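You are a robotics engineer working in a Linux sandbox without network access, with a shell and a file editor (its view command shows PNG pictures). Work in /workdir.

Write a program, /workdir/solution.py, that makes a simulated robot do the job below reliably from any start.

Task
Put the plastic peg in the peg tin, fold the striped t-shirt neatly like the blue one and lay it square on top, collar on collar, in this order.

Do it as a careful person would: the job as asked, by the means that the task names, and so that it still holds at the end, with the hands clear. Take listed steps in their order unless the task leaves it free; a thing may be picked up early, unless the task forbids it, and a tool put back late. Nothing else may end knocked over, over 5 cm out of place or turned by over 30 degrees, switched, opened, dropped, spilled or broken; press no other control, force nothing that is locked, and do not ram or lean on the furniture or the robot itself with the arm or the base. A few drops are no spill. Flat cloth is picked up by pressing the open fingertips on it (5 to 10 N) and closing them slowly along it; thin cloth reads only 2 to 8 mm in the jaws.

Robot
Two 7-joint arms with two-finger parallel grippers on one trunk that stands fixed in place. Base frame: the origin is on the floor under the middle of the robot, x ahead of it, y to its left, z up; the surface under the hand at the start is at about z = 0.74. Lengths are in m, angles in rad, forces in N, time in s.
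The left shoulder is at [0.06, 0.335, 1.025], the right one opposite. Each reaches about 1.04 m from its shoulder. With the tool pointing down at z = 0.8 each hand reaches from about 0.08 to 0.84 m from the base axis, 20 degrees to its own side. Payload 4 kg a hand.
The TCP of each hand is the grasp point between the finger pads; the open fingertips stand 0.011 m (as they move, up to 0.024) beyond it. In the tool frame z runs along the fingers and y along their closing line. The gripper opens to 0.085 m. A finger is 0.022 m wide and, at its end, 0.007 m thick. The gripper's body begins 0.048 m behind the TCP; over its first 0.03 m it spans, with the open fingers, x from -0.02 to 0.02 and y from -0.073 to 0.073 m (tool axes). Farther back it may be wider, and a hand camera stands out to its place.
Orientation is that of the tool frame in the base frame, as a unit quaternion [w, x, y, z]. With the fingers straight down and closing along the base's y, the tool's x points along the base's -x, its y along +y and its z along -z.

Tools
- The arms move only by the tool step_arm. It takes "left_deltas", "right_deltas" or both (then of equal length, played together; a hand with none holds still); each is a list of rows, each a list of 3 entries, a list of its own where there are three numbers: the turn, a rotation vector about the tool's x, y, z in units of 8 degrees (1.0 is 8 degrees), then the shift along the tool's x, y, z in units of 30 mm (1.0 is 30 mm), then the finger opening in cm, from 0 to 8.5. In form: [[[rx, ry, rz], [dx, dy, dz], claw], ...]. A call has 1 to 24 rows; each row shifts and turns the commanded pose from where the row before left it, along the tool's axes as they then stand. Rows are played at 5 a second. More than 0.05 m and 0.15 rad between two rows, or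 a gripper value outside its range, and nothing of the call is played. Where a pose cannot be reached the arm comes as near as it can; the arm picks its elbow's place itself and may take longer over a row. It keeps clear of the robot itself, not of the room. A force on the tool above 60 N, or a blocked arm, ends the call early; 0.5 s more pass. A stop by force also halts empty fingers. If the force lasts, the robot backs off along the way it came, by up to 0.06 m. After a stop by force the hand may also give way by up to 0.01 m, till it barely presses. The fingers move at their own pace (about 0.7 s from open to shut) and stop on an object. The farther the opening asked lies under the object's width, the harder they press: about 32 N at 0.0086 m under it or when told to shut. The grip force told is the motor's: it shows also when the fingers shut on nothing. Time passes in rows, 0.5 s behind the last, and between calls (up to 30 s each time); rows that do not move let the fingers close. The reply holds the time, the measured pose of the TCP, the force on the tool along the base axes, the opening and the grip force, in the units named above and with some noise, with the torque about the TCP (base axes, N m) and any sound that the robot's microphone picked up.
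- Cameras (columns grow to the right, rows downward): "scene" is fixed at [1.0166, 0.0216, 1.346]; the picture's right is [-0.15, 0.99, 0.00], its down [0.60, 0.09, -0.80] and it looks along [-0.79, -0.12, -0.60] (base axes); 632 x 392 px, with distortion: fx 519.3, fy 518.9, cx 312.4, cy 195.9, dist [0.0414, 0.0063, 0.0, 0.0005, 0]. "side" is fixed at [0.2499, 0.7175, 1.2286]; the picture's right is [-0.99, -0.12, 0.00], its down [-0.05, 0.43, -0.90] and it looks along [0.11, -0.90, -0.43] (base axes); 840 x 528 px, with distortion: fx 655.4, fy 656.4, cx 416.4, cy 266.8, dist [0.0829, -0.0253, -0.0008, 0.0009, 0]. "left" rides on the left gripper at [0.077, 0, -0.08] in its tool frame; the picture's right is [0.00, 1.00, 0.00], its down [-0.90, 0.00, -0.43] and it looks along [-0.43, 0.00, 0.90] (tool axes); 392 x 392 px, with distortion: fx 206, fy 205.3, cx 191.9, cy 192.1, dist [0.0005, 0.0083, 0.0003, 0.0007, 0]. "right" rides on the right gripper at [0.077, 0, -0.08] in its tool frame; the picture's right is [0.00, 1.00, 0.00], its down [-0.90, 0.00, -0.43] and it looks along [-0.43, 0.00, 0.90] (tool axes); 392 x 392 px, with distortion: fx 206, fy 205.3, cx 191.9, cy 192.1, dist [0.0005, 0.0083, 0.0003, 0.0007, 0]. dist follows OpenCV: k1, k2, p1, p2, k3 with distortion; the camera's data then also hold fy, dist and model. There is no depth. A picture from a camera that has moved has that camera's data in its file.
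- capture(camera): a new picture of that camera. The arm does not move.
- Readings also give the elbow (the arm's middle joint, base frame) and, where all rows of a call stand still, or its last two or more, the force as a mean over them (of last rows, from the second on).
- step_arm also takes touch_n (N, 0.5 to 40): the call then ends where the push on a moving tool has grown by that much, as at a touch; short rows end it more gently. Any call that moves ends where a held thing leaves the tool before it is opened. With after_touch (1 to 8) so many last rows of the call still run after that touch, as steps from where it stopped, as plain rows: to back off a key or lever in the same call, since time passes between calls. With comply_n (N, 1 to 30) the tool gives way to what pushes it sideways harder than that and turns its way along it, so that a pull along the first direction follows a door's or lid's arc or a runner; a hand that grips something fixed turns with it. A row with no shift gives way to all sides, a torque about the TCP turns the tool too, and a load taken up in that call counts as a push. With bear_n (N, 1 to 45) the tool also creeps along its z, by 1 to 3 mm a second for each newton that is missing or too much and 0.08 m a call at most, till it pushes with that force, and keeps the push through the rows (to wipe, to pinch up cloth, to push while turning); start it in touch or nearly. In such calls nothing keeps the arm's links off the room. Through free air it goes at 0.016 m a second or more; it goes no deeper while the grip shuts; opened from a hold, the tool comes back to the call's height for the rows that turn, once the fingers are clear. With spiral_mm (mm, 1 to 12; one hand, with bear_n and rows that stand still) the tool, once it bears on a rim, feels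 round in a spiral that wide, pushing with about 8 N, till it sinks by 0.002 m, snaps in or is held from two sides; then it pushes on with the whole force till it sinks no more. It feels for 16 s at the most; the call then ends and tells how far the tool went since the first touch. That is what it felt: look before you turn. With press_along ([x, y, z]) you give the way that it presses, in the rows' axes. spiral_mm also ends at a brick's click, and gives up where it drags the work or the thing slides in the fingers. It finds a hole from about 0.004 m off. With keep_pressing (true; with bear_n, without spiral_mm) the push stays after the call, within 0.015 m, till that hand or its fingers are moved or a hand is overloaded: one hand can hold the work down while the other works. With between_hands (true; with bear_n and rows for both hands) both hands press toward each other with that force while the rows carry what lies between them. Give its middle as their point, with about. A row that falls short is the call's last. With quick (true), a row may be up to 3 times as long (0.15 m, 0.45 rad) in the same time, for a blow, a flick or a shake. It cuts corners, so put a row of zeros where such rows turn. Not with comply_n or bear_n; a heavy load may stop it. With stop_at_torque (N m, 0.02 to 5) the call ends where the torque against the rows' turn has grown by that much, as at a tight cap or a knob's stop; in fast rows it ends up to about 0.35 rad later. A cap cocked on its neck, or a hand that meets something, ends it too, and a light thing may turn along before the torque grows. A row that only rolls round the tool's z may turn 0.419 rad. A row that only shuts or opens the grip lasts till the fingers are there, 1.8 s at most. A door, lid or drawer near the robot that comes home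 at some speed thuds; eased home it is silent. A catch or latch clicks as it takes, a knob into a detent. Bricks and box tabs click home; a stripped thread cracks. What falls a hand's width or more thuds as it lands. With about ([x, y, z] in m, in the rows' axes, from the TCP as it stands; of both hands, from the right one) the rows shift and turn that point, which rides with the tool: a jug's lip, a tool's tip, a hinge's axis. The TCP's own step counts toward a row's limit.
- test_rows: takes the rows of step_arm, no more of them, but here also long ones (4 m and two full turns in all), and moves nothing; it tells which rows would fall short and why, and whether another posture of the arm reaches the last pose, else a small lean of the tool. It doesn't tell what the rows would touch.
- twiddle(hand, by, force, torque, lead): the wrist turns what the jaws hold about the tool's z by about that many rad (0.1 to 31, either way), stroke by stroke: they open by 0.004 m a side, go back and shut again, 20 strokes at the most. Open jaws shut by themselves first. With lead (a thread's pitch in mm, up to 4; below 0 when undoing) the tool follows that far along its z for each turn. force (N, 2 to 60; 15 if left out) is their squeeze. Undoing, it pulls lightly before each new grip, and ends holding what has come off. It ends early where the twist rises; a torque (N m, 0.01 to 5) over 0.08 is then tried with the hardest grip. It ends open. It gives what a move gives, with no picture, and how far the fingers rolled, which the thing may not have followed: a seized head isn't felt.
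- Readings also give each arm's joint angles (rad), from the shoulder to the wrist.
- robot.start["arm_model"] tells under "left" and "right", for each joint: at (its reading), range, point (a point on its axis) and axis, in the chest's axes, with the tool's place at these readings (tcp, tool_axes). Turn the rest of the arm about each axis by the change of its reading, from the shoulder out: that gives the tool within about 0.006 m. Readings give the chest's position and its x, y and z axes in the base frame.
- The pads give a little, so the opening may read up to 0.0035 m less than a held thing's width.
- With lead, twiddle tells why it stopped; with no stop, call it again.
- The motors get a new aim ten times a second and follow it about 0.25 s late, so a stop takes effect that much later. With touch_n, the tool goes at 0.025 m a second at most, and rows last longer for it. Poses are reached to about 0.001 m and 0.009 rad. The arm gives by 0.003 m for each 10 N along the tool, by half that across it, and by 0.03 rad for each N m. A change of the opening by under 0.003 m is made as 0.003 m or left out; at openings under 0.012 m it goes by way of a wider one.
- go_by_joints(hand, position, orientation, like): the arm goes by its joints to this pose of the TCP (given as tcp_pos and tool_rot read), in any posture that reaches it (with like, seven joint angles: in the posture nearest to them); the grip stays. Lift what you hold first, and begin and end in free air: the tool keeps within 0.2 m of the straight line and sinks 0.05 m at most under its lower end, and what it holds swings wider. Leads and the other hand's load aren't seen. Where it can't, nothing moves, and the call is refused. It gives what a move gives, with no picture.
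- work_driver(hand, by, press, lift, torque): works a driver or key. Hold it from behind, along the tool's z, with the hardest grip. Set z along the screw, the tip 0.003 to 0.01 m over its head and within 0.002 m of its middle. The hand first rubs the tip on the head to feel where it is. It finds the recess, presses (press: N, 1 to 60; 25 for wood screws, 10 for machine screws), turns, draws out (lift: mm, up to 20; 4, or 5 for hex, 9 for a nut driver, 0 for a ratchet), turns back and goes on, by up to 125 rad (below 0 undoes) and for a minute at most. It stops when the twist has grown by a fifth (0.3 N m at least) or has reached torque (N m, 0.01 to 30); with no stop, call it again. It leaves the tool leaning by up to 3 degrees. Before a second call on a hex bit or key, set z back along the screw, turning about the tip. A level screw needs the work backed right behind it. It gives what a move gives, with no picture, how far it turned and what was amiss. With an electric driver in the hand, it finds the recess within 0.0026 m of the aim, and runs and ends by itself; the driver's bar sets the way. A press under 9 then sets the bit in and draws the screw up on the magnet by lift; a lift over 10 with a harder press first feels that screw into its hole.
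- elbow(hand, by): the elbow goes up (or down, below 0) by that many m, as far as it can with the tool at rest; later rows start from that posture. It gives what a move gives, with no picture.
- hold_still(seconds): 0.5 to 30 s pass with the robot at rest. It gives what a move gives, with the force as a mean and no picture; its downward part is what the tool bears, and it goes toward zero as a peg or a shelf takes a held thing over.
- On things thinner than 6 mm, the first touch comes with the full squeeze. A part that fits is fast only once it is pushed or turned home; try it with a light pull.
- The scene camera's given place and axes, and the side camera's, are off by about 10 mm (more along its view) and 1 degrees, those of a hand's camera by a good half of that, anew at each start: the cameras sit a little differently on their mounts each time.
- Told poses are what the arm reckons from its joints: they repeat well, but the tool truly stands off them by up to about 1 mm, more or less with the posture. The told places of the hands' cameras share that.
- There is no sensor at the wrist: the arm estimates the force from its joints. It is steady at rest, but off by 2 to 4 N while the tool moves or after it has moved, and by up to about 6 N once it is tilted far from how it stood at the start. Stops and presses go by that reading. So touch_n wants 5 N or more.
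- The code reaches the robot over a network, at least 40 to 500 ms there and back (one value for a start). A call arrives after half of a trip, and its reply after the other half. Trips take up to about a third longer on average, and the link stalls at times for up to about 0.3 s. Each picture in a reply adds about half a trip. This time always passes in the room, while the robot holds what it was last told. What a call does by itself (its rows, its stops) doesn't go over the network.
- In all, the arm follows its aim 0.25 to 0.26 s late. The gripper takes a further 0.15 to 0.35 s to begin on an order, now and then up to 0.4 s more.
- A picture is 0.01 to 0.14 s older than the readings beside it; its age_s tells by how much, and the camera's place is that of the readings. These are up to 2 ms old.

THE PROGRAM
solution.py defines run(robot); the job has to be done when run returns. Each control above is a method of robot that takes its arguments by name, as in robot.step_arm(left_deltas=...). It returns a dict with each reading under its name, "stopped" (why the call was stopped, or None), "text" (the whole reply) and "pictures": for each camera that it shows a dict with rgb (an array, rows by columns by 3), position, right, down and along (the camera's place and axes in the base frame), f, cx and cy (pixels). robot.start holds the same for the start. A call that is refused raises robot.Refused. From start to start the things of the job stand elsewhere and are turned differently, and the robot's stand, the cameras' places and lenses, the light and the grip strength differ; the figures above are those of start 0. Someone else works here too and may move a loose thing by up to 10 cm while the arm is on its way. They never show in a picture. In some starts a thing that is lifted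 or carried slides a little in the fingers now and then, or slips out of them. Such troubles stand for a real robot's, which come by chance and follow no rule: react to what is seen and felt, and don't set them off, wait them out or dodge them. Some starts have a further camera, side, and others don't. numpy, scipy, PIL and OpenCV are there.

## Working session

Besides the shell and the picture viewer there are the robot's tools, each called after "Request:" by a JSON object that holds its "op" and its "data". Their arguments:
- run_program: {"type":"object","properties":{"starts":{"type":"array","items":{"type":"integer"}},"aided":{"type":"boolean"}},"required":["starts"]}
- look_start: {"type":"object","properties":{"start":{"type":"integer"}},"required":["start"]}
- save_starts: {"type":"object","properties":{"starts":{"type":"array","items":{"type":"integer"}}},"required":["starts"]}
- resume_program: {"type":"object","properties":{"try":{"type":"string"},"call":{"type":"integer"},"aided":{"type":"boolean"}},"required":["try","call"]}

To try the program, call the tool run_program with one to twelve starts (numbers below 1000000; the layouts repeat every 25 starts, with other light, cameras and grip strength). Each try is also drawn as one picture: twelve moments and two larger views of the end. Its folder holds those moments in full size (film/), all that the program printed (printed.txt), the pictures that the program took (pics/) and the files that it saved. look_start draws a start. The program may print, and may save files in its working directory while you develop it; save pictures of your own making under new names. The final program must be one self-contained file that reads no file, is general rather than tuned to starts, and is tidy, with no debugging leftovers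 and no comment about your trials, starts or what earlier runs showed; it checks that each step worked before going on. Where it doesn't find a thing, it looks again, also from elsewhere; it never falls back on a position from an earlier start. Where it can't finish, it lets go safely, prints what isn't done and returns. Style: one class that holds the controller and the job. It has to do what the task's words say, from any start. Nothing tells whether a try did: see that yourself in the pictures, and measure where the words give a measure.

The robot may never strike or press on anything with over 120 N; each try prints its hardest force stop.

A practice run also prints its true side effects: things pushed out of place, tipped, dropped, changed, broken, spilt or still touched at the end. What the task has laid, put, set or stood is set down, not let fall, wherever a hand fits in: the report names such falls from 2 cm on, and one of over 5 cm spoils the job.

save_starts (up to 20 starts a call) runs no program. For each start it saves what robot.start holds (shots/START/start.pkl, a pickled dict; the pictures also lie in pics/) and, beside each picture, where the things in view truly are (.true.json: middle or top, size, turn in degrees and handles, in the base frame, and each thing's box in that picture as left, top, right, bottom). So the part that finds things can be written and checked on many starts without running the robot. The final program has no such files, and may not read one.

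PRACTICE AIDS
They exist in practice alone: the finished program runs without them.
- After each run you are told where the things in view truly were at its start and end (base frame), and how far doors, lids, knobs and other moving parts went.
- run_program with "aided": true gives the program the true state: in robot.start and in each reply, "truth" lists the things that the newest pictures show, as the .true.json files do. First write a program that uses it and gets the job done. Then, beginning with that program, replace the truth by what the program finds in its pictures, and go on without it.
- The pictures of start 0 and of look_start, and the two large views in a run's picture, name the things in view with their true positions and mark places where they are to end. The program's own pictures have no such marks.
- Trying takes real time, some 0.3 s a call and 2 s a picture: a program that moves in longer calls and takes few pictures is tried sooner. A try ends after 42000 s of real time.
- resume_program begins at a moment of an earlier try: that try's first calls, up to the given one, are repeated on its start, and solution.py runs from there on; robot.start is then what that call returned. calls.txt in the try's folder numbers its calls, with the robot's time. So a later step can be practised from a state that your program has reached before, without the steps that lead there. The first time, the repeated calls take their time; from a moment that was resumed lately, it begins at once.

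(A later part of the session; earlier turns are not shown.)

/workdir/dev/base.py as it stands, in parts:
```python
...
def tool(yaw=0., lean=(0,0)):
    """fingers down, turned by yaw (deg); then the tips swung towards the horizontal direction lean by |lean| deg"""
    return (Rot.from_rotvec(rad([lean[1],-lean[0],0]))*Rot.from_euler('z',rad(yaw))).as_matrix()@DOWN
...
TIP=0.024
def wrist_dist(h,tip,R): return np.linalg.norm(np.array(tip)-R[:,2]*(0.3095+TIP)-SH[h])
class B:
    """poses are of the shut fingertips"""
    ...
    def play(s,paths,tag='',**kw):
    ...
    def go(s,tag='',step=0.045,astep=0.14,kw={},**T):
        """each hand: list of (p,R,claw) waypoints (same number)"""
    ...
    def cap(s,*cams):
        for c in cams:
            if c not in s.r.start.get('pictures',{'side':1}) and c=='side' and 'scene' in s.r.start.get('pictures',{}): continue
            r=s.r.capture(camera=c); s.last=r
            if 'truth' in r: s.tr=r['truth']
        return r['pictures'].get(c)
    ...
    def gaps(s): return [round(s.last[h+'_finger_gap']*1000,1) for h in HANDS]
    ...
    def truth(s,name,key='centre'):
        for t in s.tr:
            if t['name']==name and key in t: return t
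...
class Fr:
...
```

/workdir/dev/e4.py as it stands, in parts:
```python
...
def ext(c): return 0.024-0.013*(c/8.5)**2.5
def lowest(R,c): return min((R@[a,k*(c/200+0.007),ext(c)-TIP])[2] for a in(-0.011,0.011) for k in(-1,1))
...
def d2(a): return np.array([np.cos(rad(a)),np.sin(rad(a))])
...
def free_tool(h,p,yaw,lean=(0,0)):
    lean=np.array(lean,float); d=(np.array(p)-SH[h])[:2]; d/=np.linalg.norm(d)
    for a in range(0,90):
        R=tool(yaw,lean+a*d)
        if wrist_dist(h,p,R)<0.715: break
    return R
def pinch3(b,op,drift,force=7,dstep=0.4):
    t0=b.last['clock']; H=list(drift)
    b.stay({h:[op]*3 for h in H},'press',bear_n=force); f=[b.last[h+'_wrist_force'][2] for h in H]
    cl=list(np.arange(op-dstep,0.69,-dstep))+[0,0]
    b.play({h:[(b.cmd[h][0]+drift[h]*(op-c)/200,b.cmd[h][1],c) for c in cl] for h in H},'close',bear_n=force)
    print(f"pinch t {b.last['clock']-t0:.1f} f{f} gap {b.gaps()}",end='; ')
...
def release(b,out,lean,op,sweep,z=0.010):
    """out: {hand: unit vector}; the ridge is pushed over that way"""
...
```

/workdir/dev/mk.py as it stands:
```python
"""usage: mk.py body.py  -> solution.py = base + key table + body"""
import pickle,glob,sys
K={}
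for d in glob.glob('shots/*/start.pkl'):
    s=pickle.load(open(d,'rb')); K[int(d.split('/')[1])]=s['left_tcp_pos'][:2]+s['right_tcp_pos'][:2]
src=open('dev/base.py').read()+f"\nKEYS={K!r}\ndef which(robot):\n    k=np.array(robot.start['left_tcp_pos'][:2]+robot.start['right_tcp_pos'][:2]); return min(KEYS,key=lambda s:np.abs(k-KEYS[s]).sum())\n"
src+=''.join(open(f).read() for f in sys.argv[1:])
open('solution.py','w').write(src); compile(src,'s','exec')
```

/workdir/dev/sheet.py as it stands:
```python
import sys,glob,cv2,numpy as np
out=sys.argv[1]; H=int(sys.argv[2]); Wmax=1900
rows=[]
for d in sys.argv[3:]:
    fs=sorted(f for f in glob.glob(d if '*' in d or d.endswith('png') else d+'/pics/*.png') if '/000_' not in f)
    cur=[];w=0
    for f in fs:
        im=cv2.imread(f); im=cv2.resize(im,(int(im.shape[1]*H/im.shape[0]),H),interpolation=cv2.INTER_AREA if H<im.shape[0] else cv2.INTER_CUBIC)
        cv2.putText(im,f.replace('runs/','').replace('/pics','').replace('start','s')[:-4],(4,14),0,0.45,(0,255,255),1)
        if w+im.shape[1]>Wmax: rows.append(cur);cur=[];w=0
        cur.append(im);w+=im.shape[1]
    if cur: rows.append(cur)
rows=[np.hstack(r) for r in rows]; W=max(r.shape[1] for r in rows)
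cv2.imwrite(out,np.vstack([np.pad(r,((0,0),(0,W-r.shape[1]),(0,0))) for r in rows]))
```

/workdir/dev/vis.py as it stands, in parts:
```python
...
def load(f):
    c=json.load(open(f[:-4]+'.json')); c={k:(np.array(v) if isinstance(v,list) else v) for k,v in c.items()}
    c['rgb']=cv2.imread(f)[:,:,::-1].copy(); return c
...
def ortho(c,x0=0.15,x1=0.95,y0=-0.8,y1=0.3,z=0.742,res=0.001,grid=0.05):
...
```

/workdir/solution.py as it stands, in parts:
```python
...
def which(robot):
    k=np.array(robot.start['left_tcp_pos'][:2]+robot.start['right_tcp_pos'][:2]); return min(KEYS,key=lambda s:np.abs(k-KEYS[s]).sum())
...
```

View /tmp/a.png

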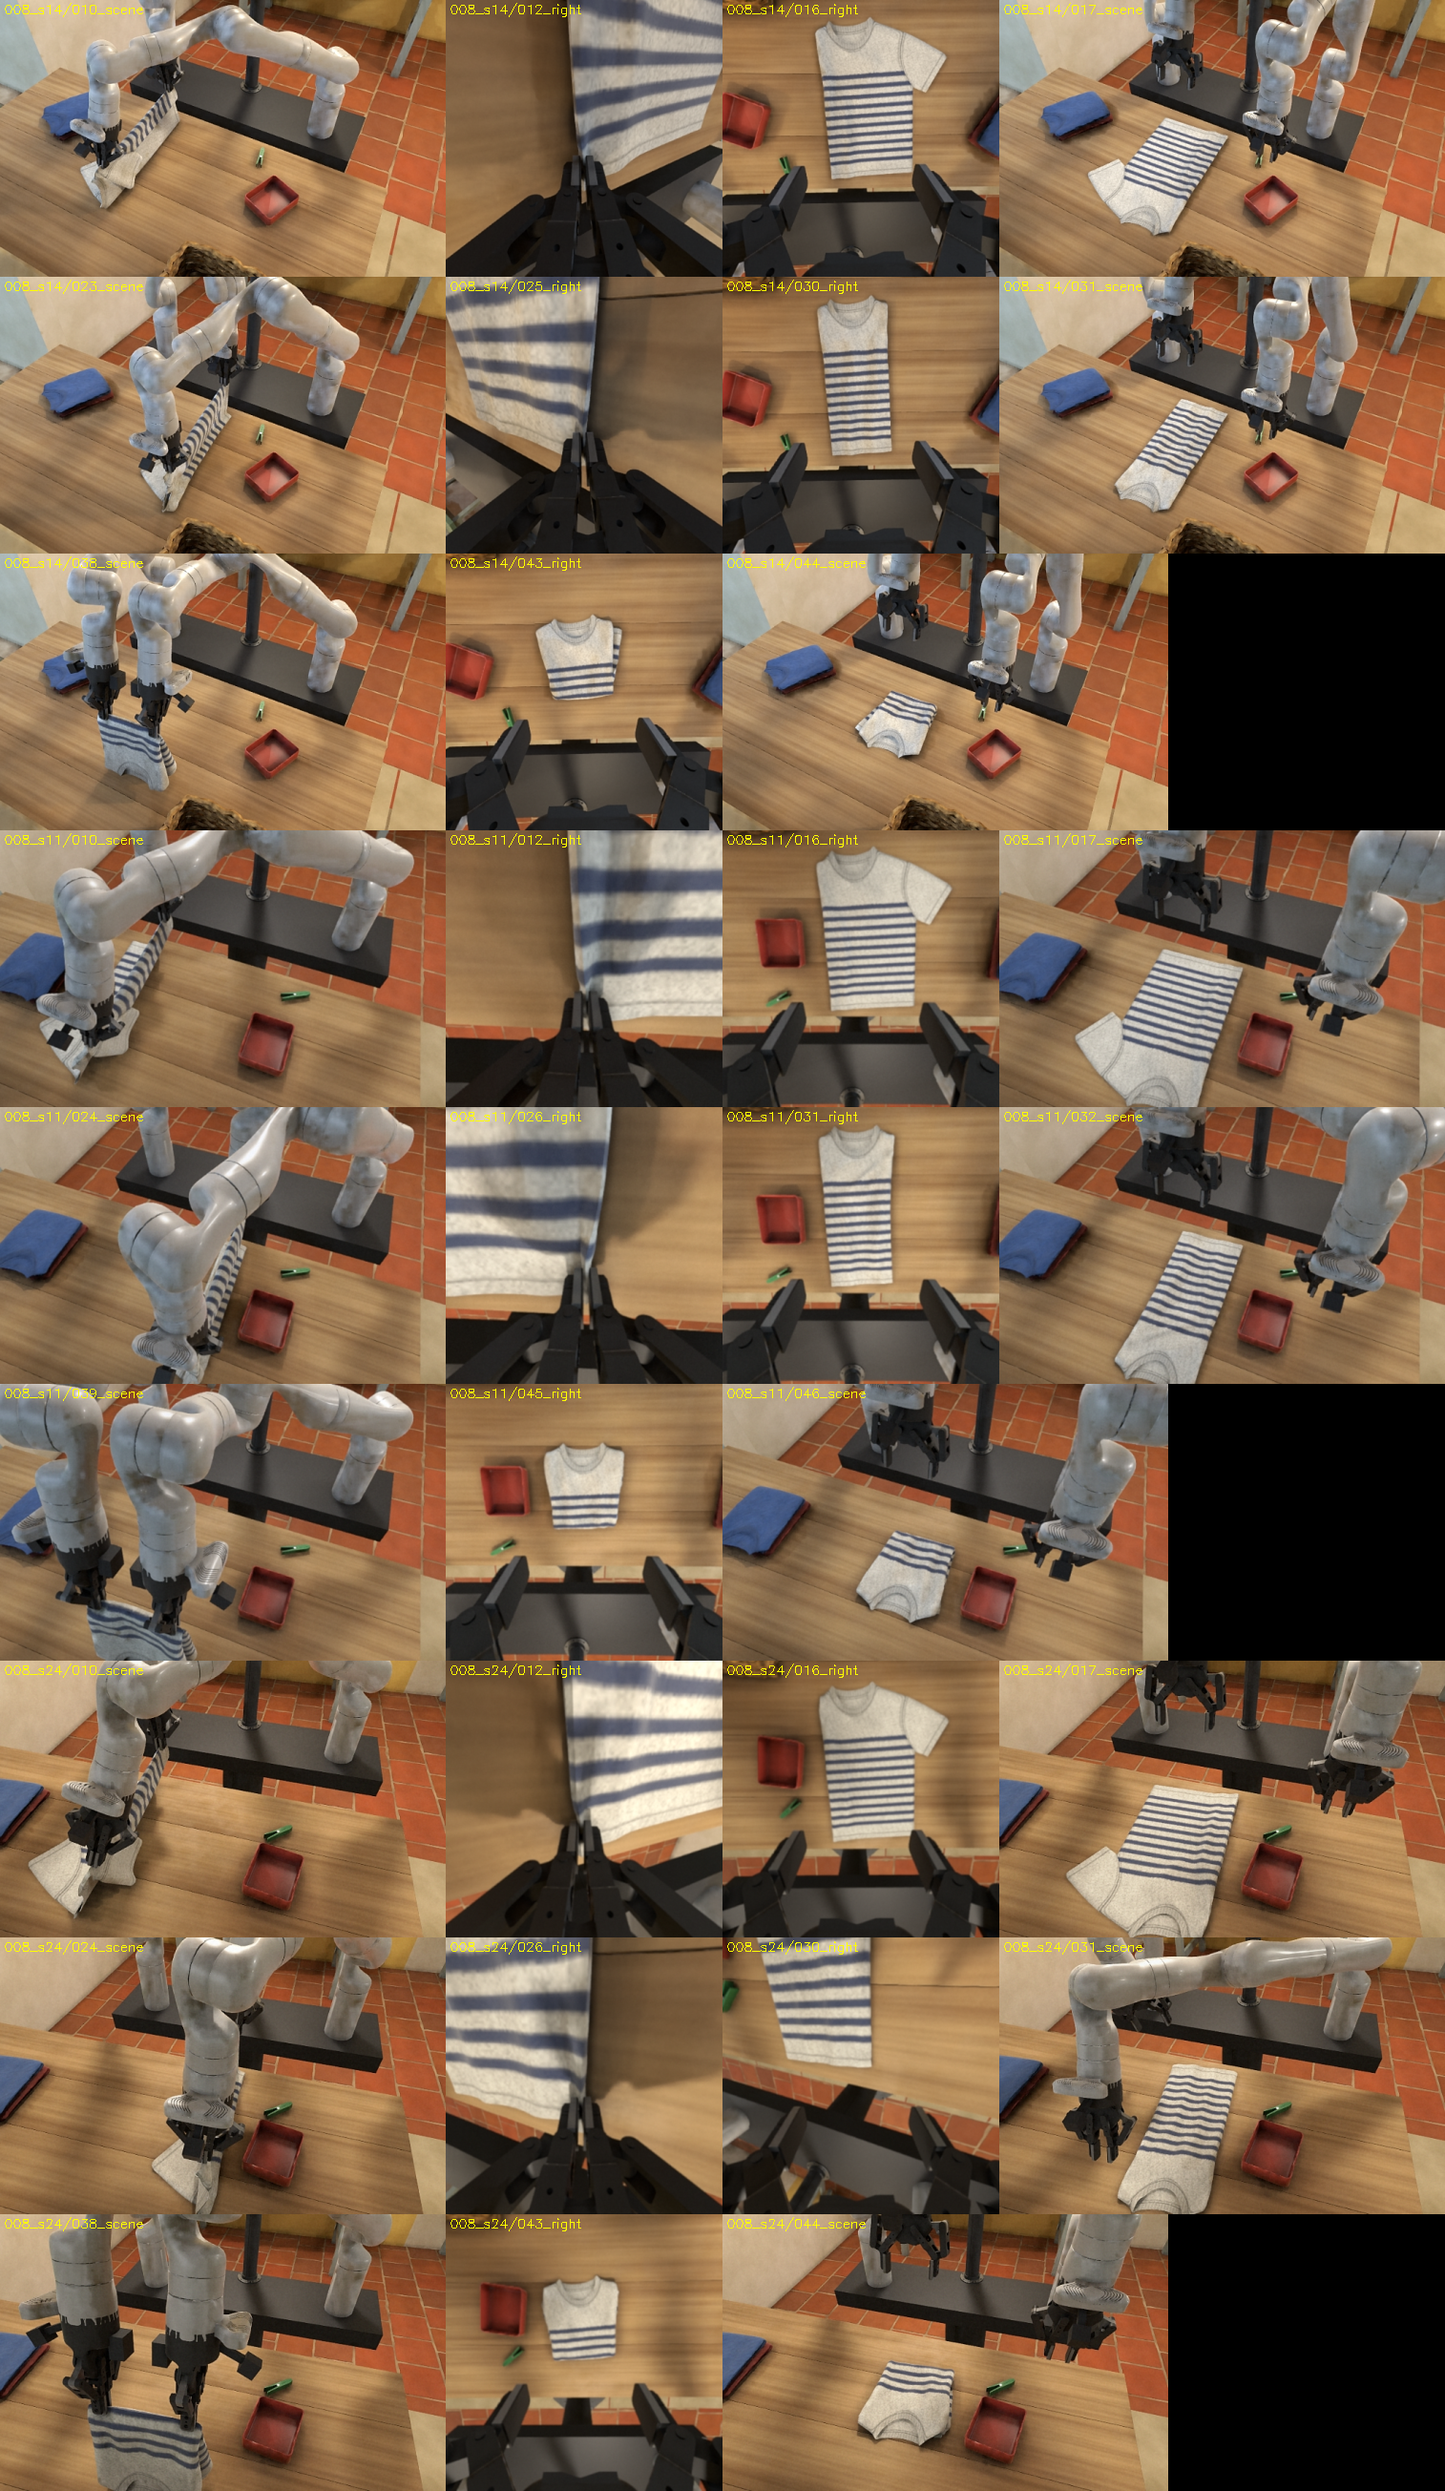

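```bash
cd /workdir
python - <<'E'
import sys; sys.path.insert(0,'dev')
from vis import *
rows=[]
for s,fs,x in[(14,('030','043'),0.25),(11,('031','045'),0.28),(24,('016','043'),0.33)]:
    rows.append(np.hstack([ortho(load(f'runs/008_start{s}/pics/{f}_right.png'),x,x+0.5,-0.2,0.15,z) for f,z in zip(fs,(0.748,0.756))]))
cv2.imwrite('/tmp/a.png',np.hstack(rows)[:, :2100])
E
cut -c1-200 runs/008_start24/log.txt; grep -v "^left_\|^right_\|^clock\|^chest\|allow a turn" runs/008_start24/text.txt | grep -B1 -v "^##" | cut -c1-300;  grep -v "^left_\|^right_\|^clock\|^chest\|allow a turn" runs/008_start11/text.txt | grep -B1 -v "^##" | cut -c1-300; tail -5 runs/008_start11/calls.txt | cut -c1-150
```

```text
[8.7] byj l:[0.662, 0.135, 0.98] F[-0.8, -2.3, -0.7] gap85.2 g0.1 r:[0.507, -0.194, 0.962] F[-0.4, -0.4, -0.6] gap85.2 g0.0 
[17.4] byj l:[0.662, 0.135, 0.98] F[0.2, -3.2, -1.1] gap85.2 g0.0 r:[0.502, -0.216, 0.98] F[0.7, -1.1, -0.1] gap85.2 g0.1 
[20.5] to l:[0.751, -0.061, 0.749] F[-0.3, -0.2, -2.9] gap30.0 g0.0 r:[0.382, -0.079, 0.745] F[0.1, 0.2, 1.4] gap30.4 g0.1 
[21.8] press l:[0.754, -0.062, 0.745] F[-4.1, 1.4, 4.9] gap30.4 g0.3 r:[0.382, -0.079, 0.742] F[2.0, -0.5, 5.0] gap30.4 g0.1 
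[23.9] close l:[0.757, -0.075, 0.746] F[-1.2, 2.7, 5.9] gap3.2 g25.0 r:[0.384, -0.092, 0.742] F[-0.2, 1.1, 5.8] gap4.4 g8.6 
[25.8] lift l:[0.752, -0.137, 0.896] F[2.2, -0.9, -2.7] gap3.2 g24.5 r:[0.386, -0.158, 0.902] F[0.2, -1.0, -1.9] gap4.4 g8.0 
[29.0] lay l:[0.742, 0.063, 0.752] F[0.1, -1.7, -1.1] gap3.2 g24.4 r:[0.375, 0.042, 0.751] F[2.0, 1.5, 0.1] gap4.4 g8.5 
[31.8] release l:[0.74, 0.115, 0.802] F[0.1, -0.6, -2.0] gap26.0 g0.1 r:[0.372, 0.093, 0.802] F[1.2, 1.5, -0.2] gap26.4 g0.2 
[35.4] look l:[0.581, 0.273, 0.977] F[-0.3, -3.4, -0.7] gap26.0 g0.0 r:[0.531, -0.025, 1.06] F[1.5, 0.6, 0.1] gap85.2 g0.0 
[39.9] to l:[0.749, -0.11, 0.747] F[-0.2, -2.0, 2.1] gap30.0 g0.2 r:[0.386, -0.136, 0.744] F[0.4, -0.2, -1.7] gap30.0 g0.0 
[41.2] press l:[0.751, -0.111, 0.746] F[-1.9, -2.1, 4.1] gap30.0 g0.1 r:[0.386, -0.135, 0.742] F[-1.0, -2.5, 9.3] gap30.4 g1.0 
[43.3] close l:[0.753, -0.097, 0.747] F[-1.3, -3.4, 6.5] gap3.6 g25.2 r:[0.386, -0.121, 0.742] F[2.2, -3.6, 7.2] gap3.6 g24.6 
[46.4] lift l:[0.738, 0.07, 0.9] F[1.8, 0.0, -2.3] gap3.2 g24.9 r:[0.373, 0.043, 0.903] F[0.5, -0.8, 0.4] gap3.6 g25.0 
[49.8] lay l:[0.751, -0.094, 0.753] F[-0.7, -1.0, -0.6] gap3.2 g24.6 r:[0.384, -0.12, 0.751] F[0.0, -1.8, -0.9] gap3.6 g24.4 
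[53.5] release l:[0.753, -0.137, 0.771] F[-0.8, 0.6, -1.2] gap26.4 g0.2 r:[0.387, -0.17, 0.803] F[0.1, -1.4, -0.7] gap25.6 g0.0 
[57.3] look l:[0.75, -0.135, 0.831] F[-0.1, 0.0, -3.1] gap26.4 g0.0 r:[0.389, -0.169, 0.884] F[-0.7, -2.1, -1.4] gap85.2 g0.1 
[62.4] to l:[0.564, 0.041, 0.748] F[-0.8, -1.0, 0.4] gap35.2 g0.1 r:[0.573, -0.097, 0.748] F[1.2, 0.8, -0.1] gap34.8 g0.1 
[63.7] press l:[0.564, 0.041, 0.743] F[-0.3, -0.4, 5.3] gap35.6 g0.6 r:[0.573, -0.097, 0.743] F[1.4, -0.6, 6.0] gap34.8 g0.0 
[66.2] close l:[0.581, 0.04, 0.745] F[-4.1, -0.2, 7.6] gap6.8 g13.2 r:[0.589, -0.096, 0.744] F[-1.1, -0.3, 7.1] gap6.4 g20.7 
[68.8] lift l:[0.768, 0.057, 0.97] F[-0.3, -0.8, -2.0] gap6.4 g12.5 r:[0.778, -0.084, 0.971] F[0.1, -0.1, -0.3] gap6.4 g19.7 
[72.5] lay l:[0.467, 0.037, 0.76] F[3.3, -1.6, 0.4] gap6.0 g11.7 r:[0.478, -0.105, 0.76] F[1.1, -0.1, 0.0] gap6.0 g19.0 
[75.2] release l:[0.418, 0.033, 0.812] F[0.9, 0.7, -1.4] gap26.0 g0.1 r:[0.428, -0.108, 0.811] F[-0.3, 0.9, 0.7] gap26.0 g0.1 
[78.8] look l:[0.564, 0.272, 0.98] F[-1.5, -3.2, -1.3] gap26.0 g0.0 r:[0.513, -0.028, 1.061] F[0.3, 0.0, -1.2] gap85.2 g0.0 
## release 
left hand out of reach, approached as far as the arm can: row 9 (row 9: joint 4 at its end (1 is at the shoulder); short by 0.031 m and 0.0 rad)
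## look 
left hand out of reach, approached as far as the arm can: row 2 (row 2: joint 4 at its end (1 is at the shoulder); short by 0.02 m and 0.017 rad)
## release 
left hand out of reach, approached as far as the arm can: row 8 (row 8: joint 4 at its end (1 is at the shoulder); short by 0.011 m and 0.0 rad)
30 77.9 s step_arm
31 81.7 s step_arm
32 85.5 s step_arm
33 85.9 s capture
34 86.3 s capture
```

View /tmp/a.png

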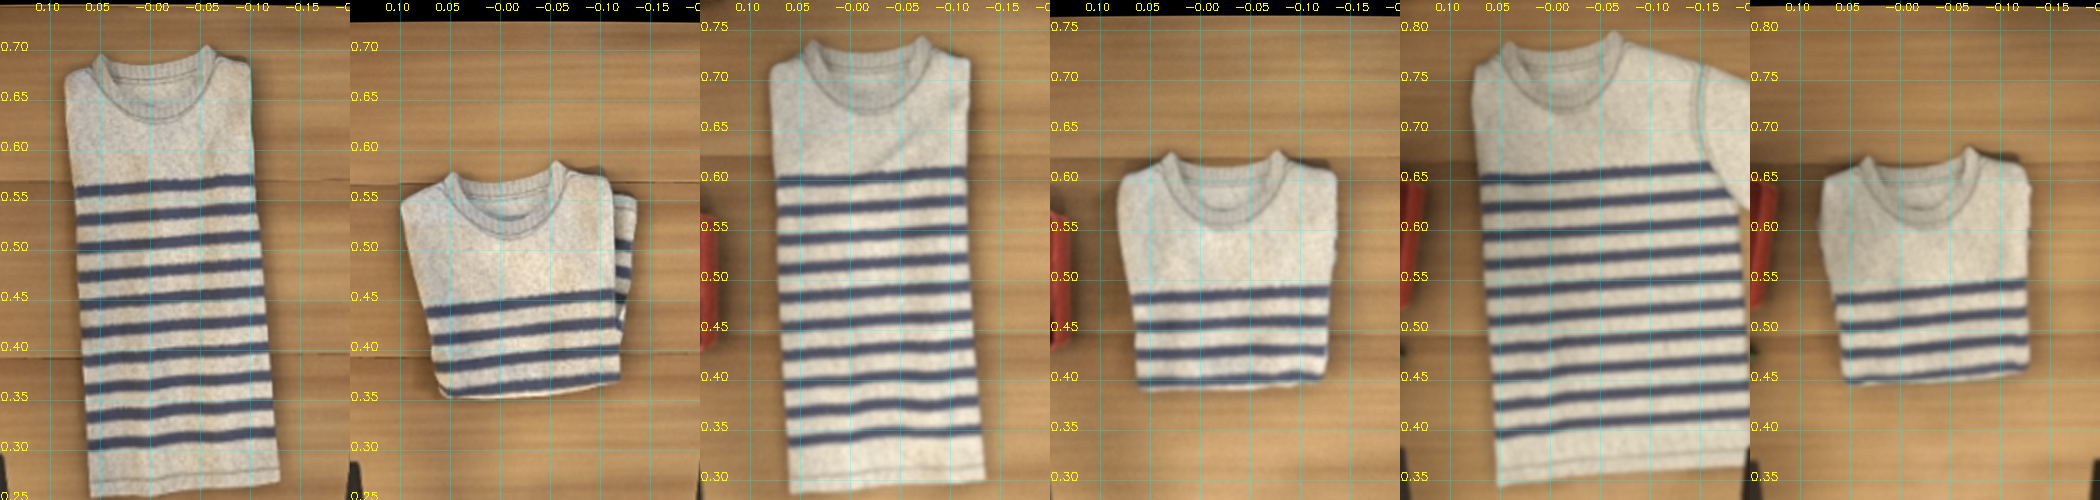

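View /workdir/runs/008_start24/film.png

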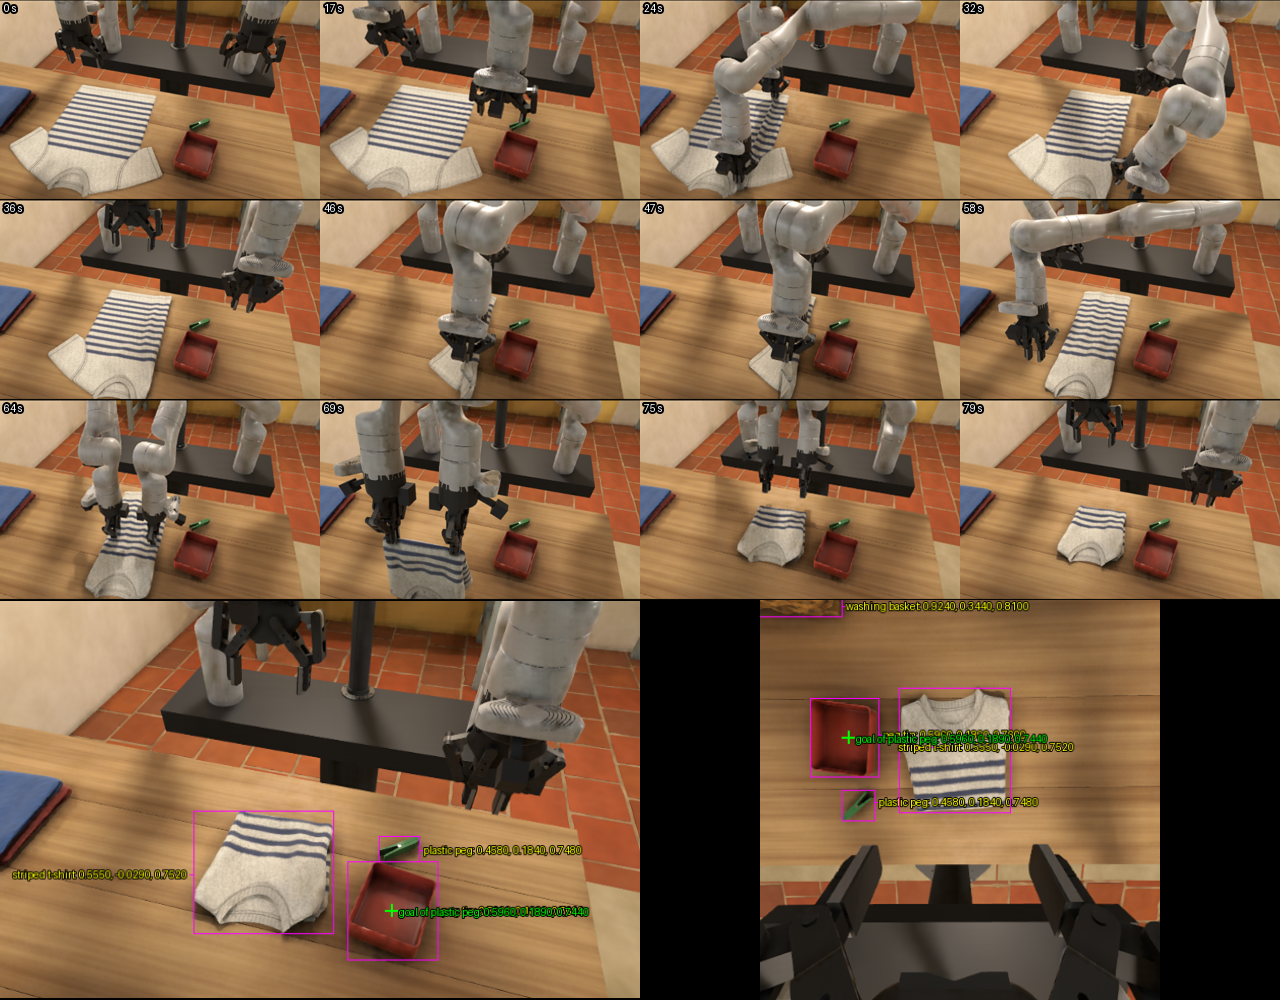

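```bash
cd /workdir; sed '/^def run/,$d' dev/e4.py > dev/e4lib.py; cat runs/008_start14/calls.txt | sed -n 18,28p; cat > dev/e5.py <<'E'
def near_tool(h,p,yaw,lean,d):
    """lean along d, cut down or raised so that the wrist stays in its shell"""
    for a in range(int(lean),-30,-1):
        R=free_tool(h,p,yaw,a*np.array(d))
        if wrist_dist(h,p,R)>0.29: break
    return R
def carry(b,F,u0,P,lean_end,uend,zend=0.018,H=0.235,D=0.27,sweep=0.03):
    """F: packet frame, grip at u0; P: pile frame with u=0 at its near edge"""
    h='right'
    def W(G,u,z,l):
        p=G(u,0,z); return (p,near_tool(h,p,G.yaw+90,l,G.u))
    b.go('lift',step=0.035,right=[W(F,u0+0.05,0.06,15),W(F,u0+0.19,H,10),W(F,u0+0.19,H+0.06,10)])
    print('up',b.gaps()); b.cap('scene','left','side')
    b.go('over',step=0.04,right=[W(P,uend+D,0.042+H+0.03,10),W(P,uend+D,0.042+H+0.01,10)]); b.cap('scene')
    b.go('lay',step=0.028,right=[W(P,uend+D*0.5,0.042+H*0.5,lean_end*0.7),W(P,uend+D*0.08,0.042+H*0.1+0.008,lean_end),W(P,uend,0.042+zend,lean_end)])
    b.cap('scene','right')
    release(b,{h:-np.array([*P.u,0])},0,0,sweep,z=0.042+zend)
    c=P(0.115,0)
    b.go('look',right=[(b.cmd[h][0]+[0,0,0.08],),((c[0]-0.05,c[1],1.03),tool(180,(14,0)),8.5)]); b.cap('right','scene')
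def run(robot):
    b=B(robot); y=b.truth('peg tin')['centre']; n={0.5:11,0.596:24,0.443:14}[round(y[0],3)]
    pc,py={11:((0.508,-0.494),2),24:((0.592,-0.569),3),14:((0.47,-0.47),0)}[n]
    b.go('left',left=[((0.55,0.25,0.95),tool(270,(0,-15)))]) if 0 else None
    if n==14:
        t=b.truth('folded blue t-shirt')
        if t: pc,py=t['centre'][:2],t['yaw']+90
        print(pc,py)
    P=Fr(np.array(pc)-0.1145*d2(py),py); h='right'
    if n==14:
        F=Fr((0.262,-0.033),3); op=4; R=tool(F.yaw+90); p=F(0.215,0,0.005)
        b.go('to',right=[(p+[0,0,0.08],R,op),(p,)]); pinch3(b,op,{h:np.array([*F.u,0])}); carry(b,F,0.235,P,25,0.02)
    if n==11:
        F=Fr((0.392,-0.031),2); op=4.5; R=tool(F.yaw+90); p=F(0.017,0,0.006)
        b.go('to',right=[(p+[-0.01,0,0.08],R,op),(p+[-0.008,0,0.01],),(p,)]); pinch3(b,op,{h:np.array([*F.u,0])}); carry(b,F,0.04,P,25,0.025)
    if n==24:
        F=Fr((0.452,-0.036),4); op=5; R=tool(F.yaw+90,45*F.u)
        def at(u,c,z=0.001):
            low=min((R@[0,k*(c/200+0.007),ext(c)-TIP] for k in(-1,1)),key=lambda q:q[2]); return (F(u,0,z)-low,R,c)
        b.go('to',right=[at(-0.02,op,0.08),at(-0.02,op,0.004)])
        b.go('in',step=0.01,right=[at(-0.018,op),at(0.02,op)]); b.cap('right','scene')
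        b.play({h:[at(0.02,c) for c in(4,3,2,1.4,0.7,0,0)]},'close'); print(b.gaps()); b.cap('right')
        carry(b,F,0.02,P,40,0.02)
E
python dev/mk.py dev/e4lib.py dev/e5.py
```

```text
18 45.6 s capture
19 48.7 s step_arm
20 49.0 s capture
21 51.1 s step_arm
22 56.8 s step_arm
23 57.1 s capture
24 57.5 s capture
25 61.9 s step_arm
26 63.2 s step_arm
27 66.0 s step_arm
28 69.3 s step_arm
```

Request:
{"op": "resume_program", "data": {"try": "008_start11", "call": 34, "aided": true}}

```text
start 11: the program ran to its end; ended at 114 s after 15 calls; force stops 0; side effects: none; picture: runs/009_start11/film.png
truly, at the start (base frame, m): plastic peg middle [0.329, 0.226, 0.748], turned -62.0 degrees; peg tin top [0.5, 0.19, 0.744], turned -90.0 degrees; striped t-shirt middle [0.531, -0.131, 0.742], its own corners (two of the hem, then the upper outer ends) [[0.291, 0.023, 0.742], [0.309, -0.31, 0.742], [0.659, -0.377, 0.743], [0.632, 0.127, 0.743]], the middle of its top edge [0.734, -0.12, 0.742], 100% lying open; peg tin middle [0.5, 0.19, 0.76], turned -90.0 degrees
truly, at the end (base frame, m): plastic peg middle [0.329, 0.226, 0.748], turned -62.0 degrees; peg tin top [0.5, 0.19, 0.744], turned -90.0 degrees; striped t-shirt middle [0.523, -0.489, 0.8], its own corners (two of the hem, then the upper outer ends) [[0.626, -0.438, 0.789], [0.616, -0.507, 0.783], [0.619, -0.506, 0.799], [0.602, -0.475, 0.804]], the middle of its top edge [0.616, -0.516, 0.798], 25% lying open; peg tin middle [0.5, 0.19, 0.76], turned -90.0 degrees; folded blue t-shirt middle [0.508, -0.494, 0.771], turned -88.0 degrees; folded red t-shirt middle [0.506, -0.49, 0.75], turned -91.0 degrees; washing basket middle [0.87, 0.311, 0.81], turned -90.0 degrees
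pinch t 4.4 f[5.1] gap [26.5, 3.7]; up [26.5, 3.7]
```

```bash
ls /workdir/runs | tail -3
```

```text
008_start16
008_start24
009_start11
```

```bash
cd /workdir; python dev/sheet.py /tmp/a.png 380 runs/009_start11; cut -c1-200 runs/009_start11/log.txt
```

```text
[89.8] to l:[0.504, 0.279, 0.98] F[-1.4, 0.7, -0.3] gap26.5 g0.0 r:[0.408, -0.031, 0.746] F[1.1, 1.1, 0.2] gap45.2 g0.0 
[91.2] press l:[0.504, 0.28, 0.98] F[-1.4, 0.7, -0.3] gap26.5 g0.1 r:[0.408, -0.03, 0.742] F[1.2, 0.2, 5.1] gap45.6 g0.7 
[94.2] close l:[0.504, 0.28, 0.98] F[-1.3, 0.7, -0.2] gap26.5 g0.1 r:[0.429, -0.029, 0.744] F[-2.1, 0.9, 7.4] gap3.7 g25.0 
[97.2] lift l:[0.504, 0.279, 0.98] F[-1.1, 1.3, 0.2] gap26.5 g0.1 r:[0.621, -0.025, 1.032] F[0.7, 1.7, -0.2] gap3.7 g24.2 
[101.6] over l:[0.504, 0.279, 0.98] F[-1.2, 1.0, 0.5] gap26.5 g0.0 r:[0.688, -0.487, 1.026] F[0.6, -0.8, -1.1] gap3.7 g24.8 
[105.7] lay l:[0.504, 0.279, 0.98] F[-1.1, 1.4, 0.3] gap26.5 g0.1 r:[0.418, -0.496, 0.801] F[1.8, 0.2, 0.7] gap3.7 g24.6 
[109.3] release l:[0.504, 0.279, 0.98] F[-1.2, 1.1, -0.4] gap26.5 g0.1 r:[0.369, -0.498, 0.854] F[1.2, 0.0, 0.2] gap26.5 g0.0 
[113.0] look l:[0.504, 0.279, 0.98] F[-1.0, 1.0, 0.0] gap26.5 g0.0 r:[0.459, -0.493, 1.029] F[0.3, 0.2, 0.0] gap84.7 g0.0 
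```

View /tmp/a.png

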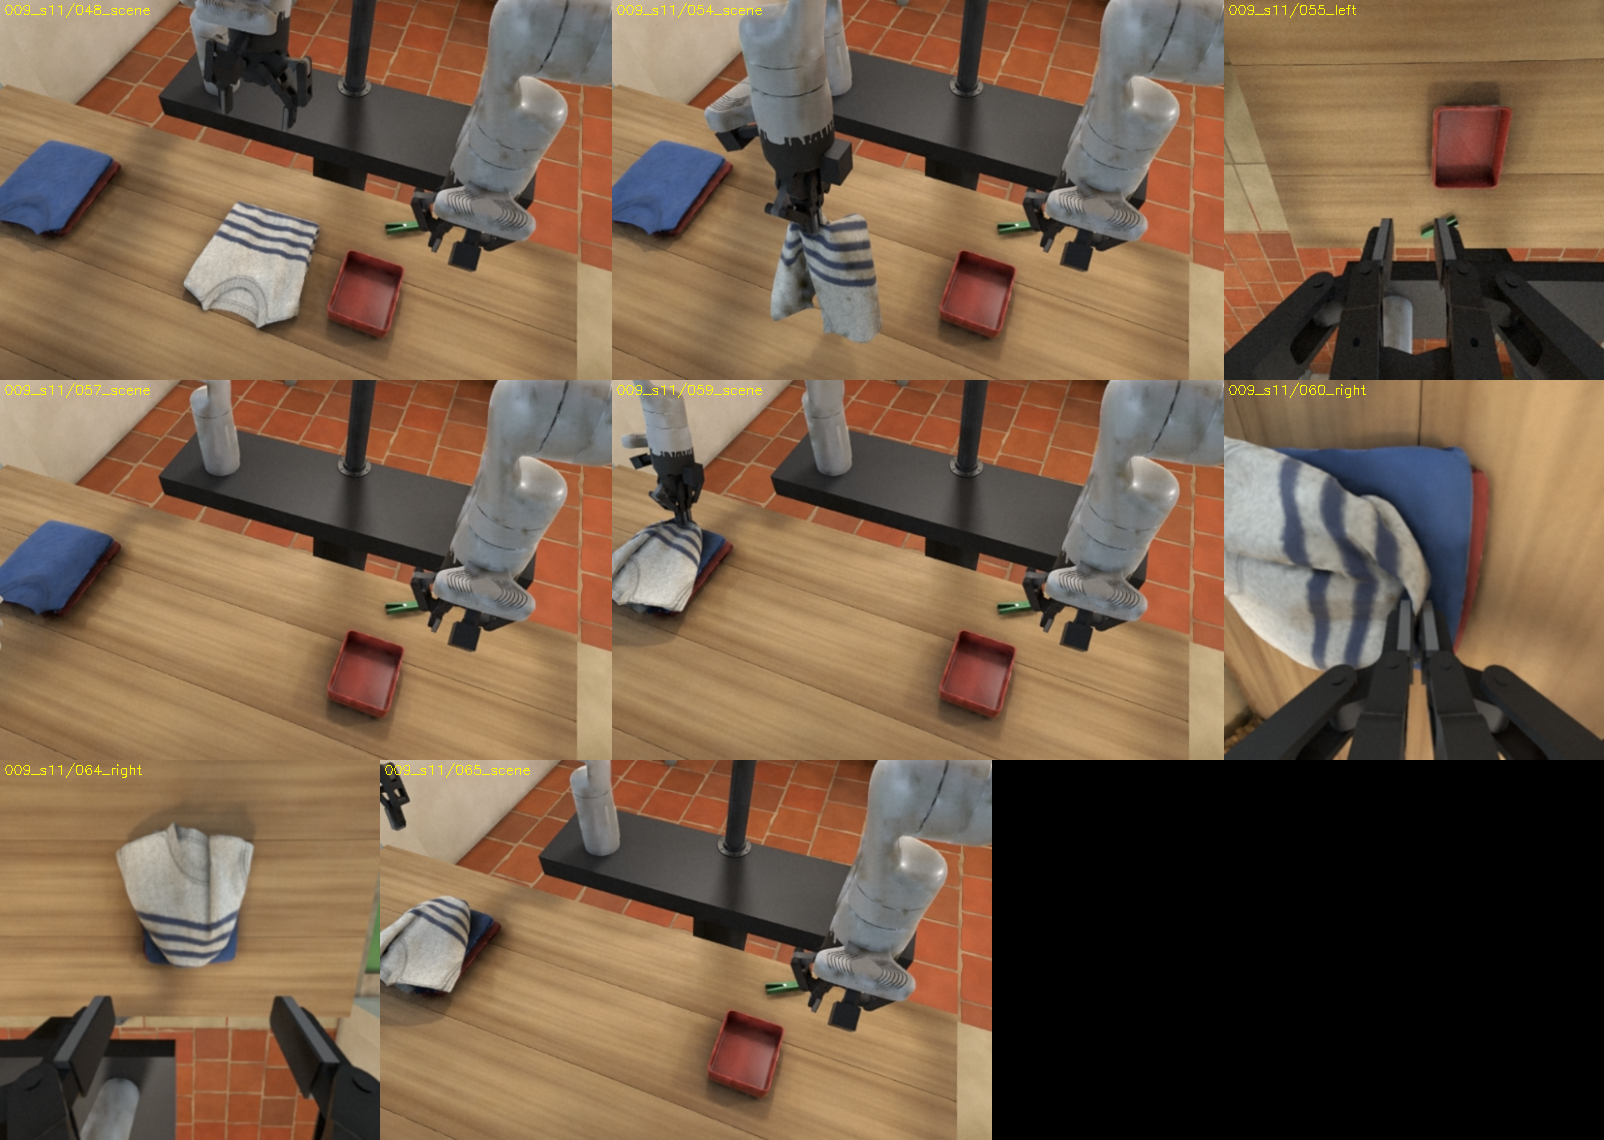

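```bash
cd /workdir
cat > dev/e6.py <<'E'
def piles(b):
    b.cap('right'); return [(t['centre'],t['yaw']) for t in b.tr if 'folded' in t['name'] and 'centre' in t]
def push(b,P,s,dist,lean,z=0.006):
    """P: frame at the pile's middle; pushes along s*v"""
    h='right'; R=tool(P.yaw+180+s*90,s*lean*P.v); dz=z-lowest(R,8.5)
    off=(R[:,2]*(ext(8.5)-TIP))[:2]
    def W(v,zz=0): p=P(0,s*v,dz+zz); p[:2]-=off; return (p,R,8.5)
    b.go('to',right=[(b.cmd[h][0]+[0,0,0.01],),W(-0.135,0.15),W(-0.135)])
    b.go('push',step=0.012,right=[W(-0.105+dist)]); print(b.last['right_wrist_force'],piles(b))
    b.go('off',right=[W(-0.13+dist),W(-0.13+dist,0.15)])
def run(robot):
    b=B(robot); n=which(robot)
    b.go('turn',right=[((0.45,-0.55,1.02),tool(-100,(10,0))),((0.42,-0.6,1.02),tool(-180,(10,0)))]); b.cap('right')
    t=b.truth('folded red t-shirt'); P=Fr(t['centre'],t['yaw']+90); print(piles(b))
    push(b,P,-1,0.08,30)
    b.go('turn',right=[(None,tool(180))]); b.cap('right')
    t=b.truth('folded red t-shirt'); P=Fr(t['centre'],t['yaw']+90)
    push(b,P,1,{0:0.12,20:0.15,1:0.08}[n],5)
    b.go('turn',right=[((0.42,-0.6,1.02),tool(180,(10,0)))]); print(piles(b))
E
python dev/mk.py dev/e4lib.py dev/e6.py
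```

```text
(no output)
```

Request:
{"op": "run_program", "data": {"starts": [20,0,1], "aided": true}}

```text
start 20: the program ran to its end; ended at 33 s after 15 calls; force stops 0; side effects: wa pile was pushed out of place; picture: runs/010_start20/film.png
truly, at the start (base frame, m): plastic peg middle [0.386, 0.074, 0.748], turned 13.0 degrees; peg tin top [0.602, 0.136, 0.744], turned -65.0 degrees; striped t-shirt middle [0.543, -0.215, 0.742], its own corners (two of the hem, then the upper outer ends) [[0.303, -0.061, 0.742], [0.32, -0.393, 0.742], [0.671, -0.461, 0.743], [0.645, 0.043, 0.743]], the middle of its top edge [0.746, -0.204, 0.742], 100% lying open; peg tin middle [0.602, 0.136, 0.76], turned -65.0 degrees; washing basket middle [0.87, 0.21, 0.81], turned -90.0 degrees; folded blue t-shirt middle [0.438, -0.651, 0.771], turned -79.0 degrees; folded red t-shirt middle [0.437, -0.642, 0.75], turned -81.0 degrees
truly, at the end (base frame, m): plastic peg middle [0.386, 0.074, 0.748], turned 13.0 degrees; peg tin top [0.602, 0.136, 0.744], turned -65.0 degrees; striped t-shirt middle [0.543, -0.215, 0.742], its own corners (two of the hem, then the upper outer ends) [[0.303, -0.061, 0.742], [0.32, -0.393, 0.742], [0.671, -0.461, 0.743], [0.645, 0.043, 0.743]], the middle of its top edge [0.746, -0.204, 0.742], 100% lying open; peg tin middle [0.602, 0.136, 0.76], turned -65.0 degrees; folded blue t-shirt middle [0.427, -0.564, 0.771], turned -81.0 degrees; folded red t-shirt middle [0.426, -0.558, 0.75], turned -82.0 degrees; washing basket middle [0.87, 0.21, 0.81], turned -90.0 degrees
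[([0.438, -0.651, 0.771], -79.0), ([0.437, -0.642, 0.75], -81.0)]
[0.0, 3.1, 3.4] [([0.446, -0.71, 0.75], -83.0), ([0.446, -0.719, 0.771], -81.0)]
[0.5, -0.9, 0.7] [([0.427, -0.564, 0.771], -81.0), ([0.426, -0.558, 0.75], -82.0)]
[([0.427, -0.564, 0.771], -81.0), ([0.426, -0.558, 0.75], -82.0)]

start 0: the program ran to its end; ended at 31 s after 15 calls; force stops 0; side effects: none; picture: runs/010_start0/film.png
truly, at the start (base frame, m): plastic peg middle [0.339, -0.018, 0.748], turned 144.0 degrees; peg tin top [0.466, 0.167, 0.744], turned -101.0 degrees; striped t-shirt middle [0.493, -0.215, 0.742], its own corners (two of the hem, then the upper outer ends) [[0.253, -0.061, 0.742], [0.271, -0.393, 0.742], [0.621, -0.461, 0.743], [0.595, 0.043, 0.743]], the middle of its top edge [0.696, -0.204, 0.742], 100% lying open; peg tin middle [0.466, 0.167, 0.76], turned -101.0 degrees; folded blue t-shirt middle [0.444, -0.603, 0.771], turned -91.0 degrees; folded red t-shirt middle [0.442, -0.602, 0.75], turned -94.0 degrees
truly, at the end (base frame, m): plastic peg middle [0.339, -0.018, 0.748], turned 144.0 degrees; peg tin top [0.466, 0.167, 0.744], turned -101.0 degrees; striped t-shirt middle [0.493, -0.215, 0.742], its own corners (two of the hem, then the upper outer ends) [[0.253, -0.061, 0.742], [0.271, -0.393, 0.742], [0.621, -0.461, 0.743], [0.595, 0.043, 0.743]], the middle of its top edge [0.696, -0.204, 0.742], 100% lying open; folded blue t-shirt middle [0.444, -0.558, 0.771], turned -92.0 degrees; folded red t-shirt middle [0.442, -0.56, 0.75], turned -93.0 degrees; peg tin middle [0.466, 0.167, 0.76], turned -101.0 degrees
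[([0.444, -0.603, 0.771], -91.0), ([0.442, -0.602, 0.75], -94.0)]
[-0.5, 3.2, 4.8] [([0.435, -0.676, 0.75], -94.0), ([0.436, -0.678, 0.771], -92.0)]
[-0.2, -0.4, -0.6] [([0.444, -0.558, 0.771], -92.0), ([0.442, -0.56, 0.75], -93.0)]
[([0.444, -0.558, 0.771], -92.0), ([0.442, -0.56, 0.75], -93.0)]

start 1: the program ran to its end; ended at 27 s after 15 calls; force stops 0; side effects: none; picture: runs/010_start1/film.png
truly, at the start (base frame, m): plastic peg middle [0.267, 0.069, 0.748], turned 43.0 degrees; peg tin top [0.414, 0.136, 0.744], turned -97.0 degrees; striped t-shirt middle [0.493, -0.215, 0.742], its own corners (two of the hem, then the upper outer ends) [[0.253, -0.061, 0.742], [0.271, -0.393, 0.742], [0.621, -0.461, 0.743], [0.595, 0.043, 0.743]], the middle of its top edge [0.696, -0.204, 0.742], 100% lying open; peg tin middle [0.414, 0.136, 0.76], turned -97.0 degrees; folded blue t-shirt middle [0.43, -0.62, 0.771], turned -115.0 degrees; folded red t-shirt middle [0.428, -0.611, 0.75], turned -118.0 degrees
truly, at the end (base frame, m): plastic peg middle [0.267, 0.069, 0.748], turned 43.0 degrees; peg tin top [0.414, 0.136, 0.744], turned -97.0 degrees; striped t-shirt middle [0.493, -0.215, 0.742], its own corners (two of the hem, then the upper outer ends) [[0.253, -0.061, 0.742], [0.271, -0.393, 0.742], [0.621, -0.461, 0.743], [0.595, 0.043, 0.743]], the middle of its top edge [0.696, -0.204, 0.742], 100% lying open; folded blue t-shirt middle [0.438, -0.609, 0.771], turned -119.0 degrees; folded red t-shirt middle [0.433, -0.603, 0.75], turned -120.0 degrees; peg tin middle [0.414, 0.136, 0.76], turned -97.0 degrees
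[([0.43, -0.62, 0.771], -115.0), ([0.428, -0.611, 0.75], -118.0)]
[1.3, 1.1, 4.5] [([0.394, -0.672, 0.75], -121.0), ([0.395, -0.68, 0.771], -118.0)]
[0.7, -1.5, 0.7] [([0.438, -0.609, 0.771], -119.0), ([0.433, -0.603, 0.75], -120.0)]
[([0.438, -0.609, 0.771], -119.0), ([0.433, -0.603, 0.75], -120.0)]
```

```bash
cd /workdir
python dev/sheet.py /tmp/a.png 380 runs/010_start20 runs/010_start0 runs/010_start1
```

```text
(no output)
```

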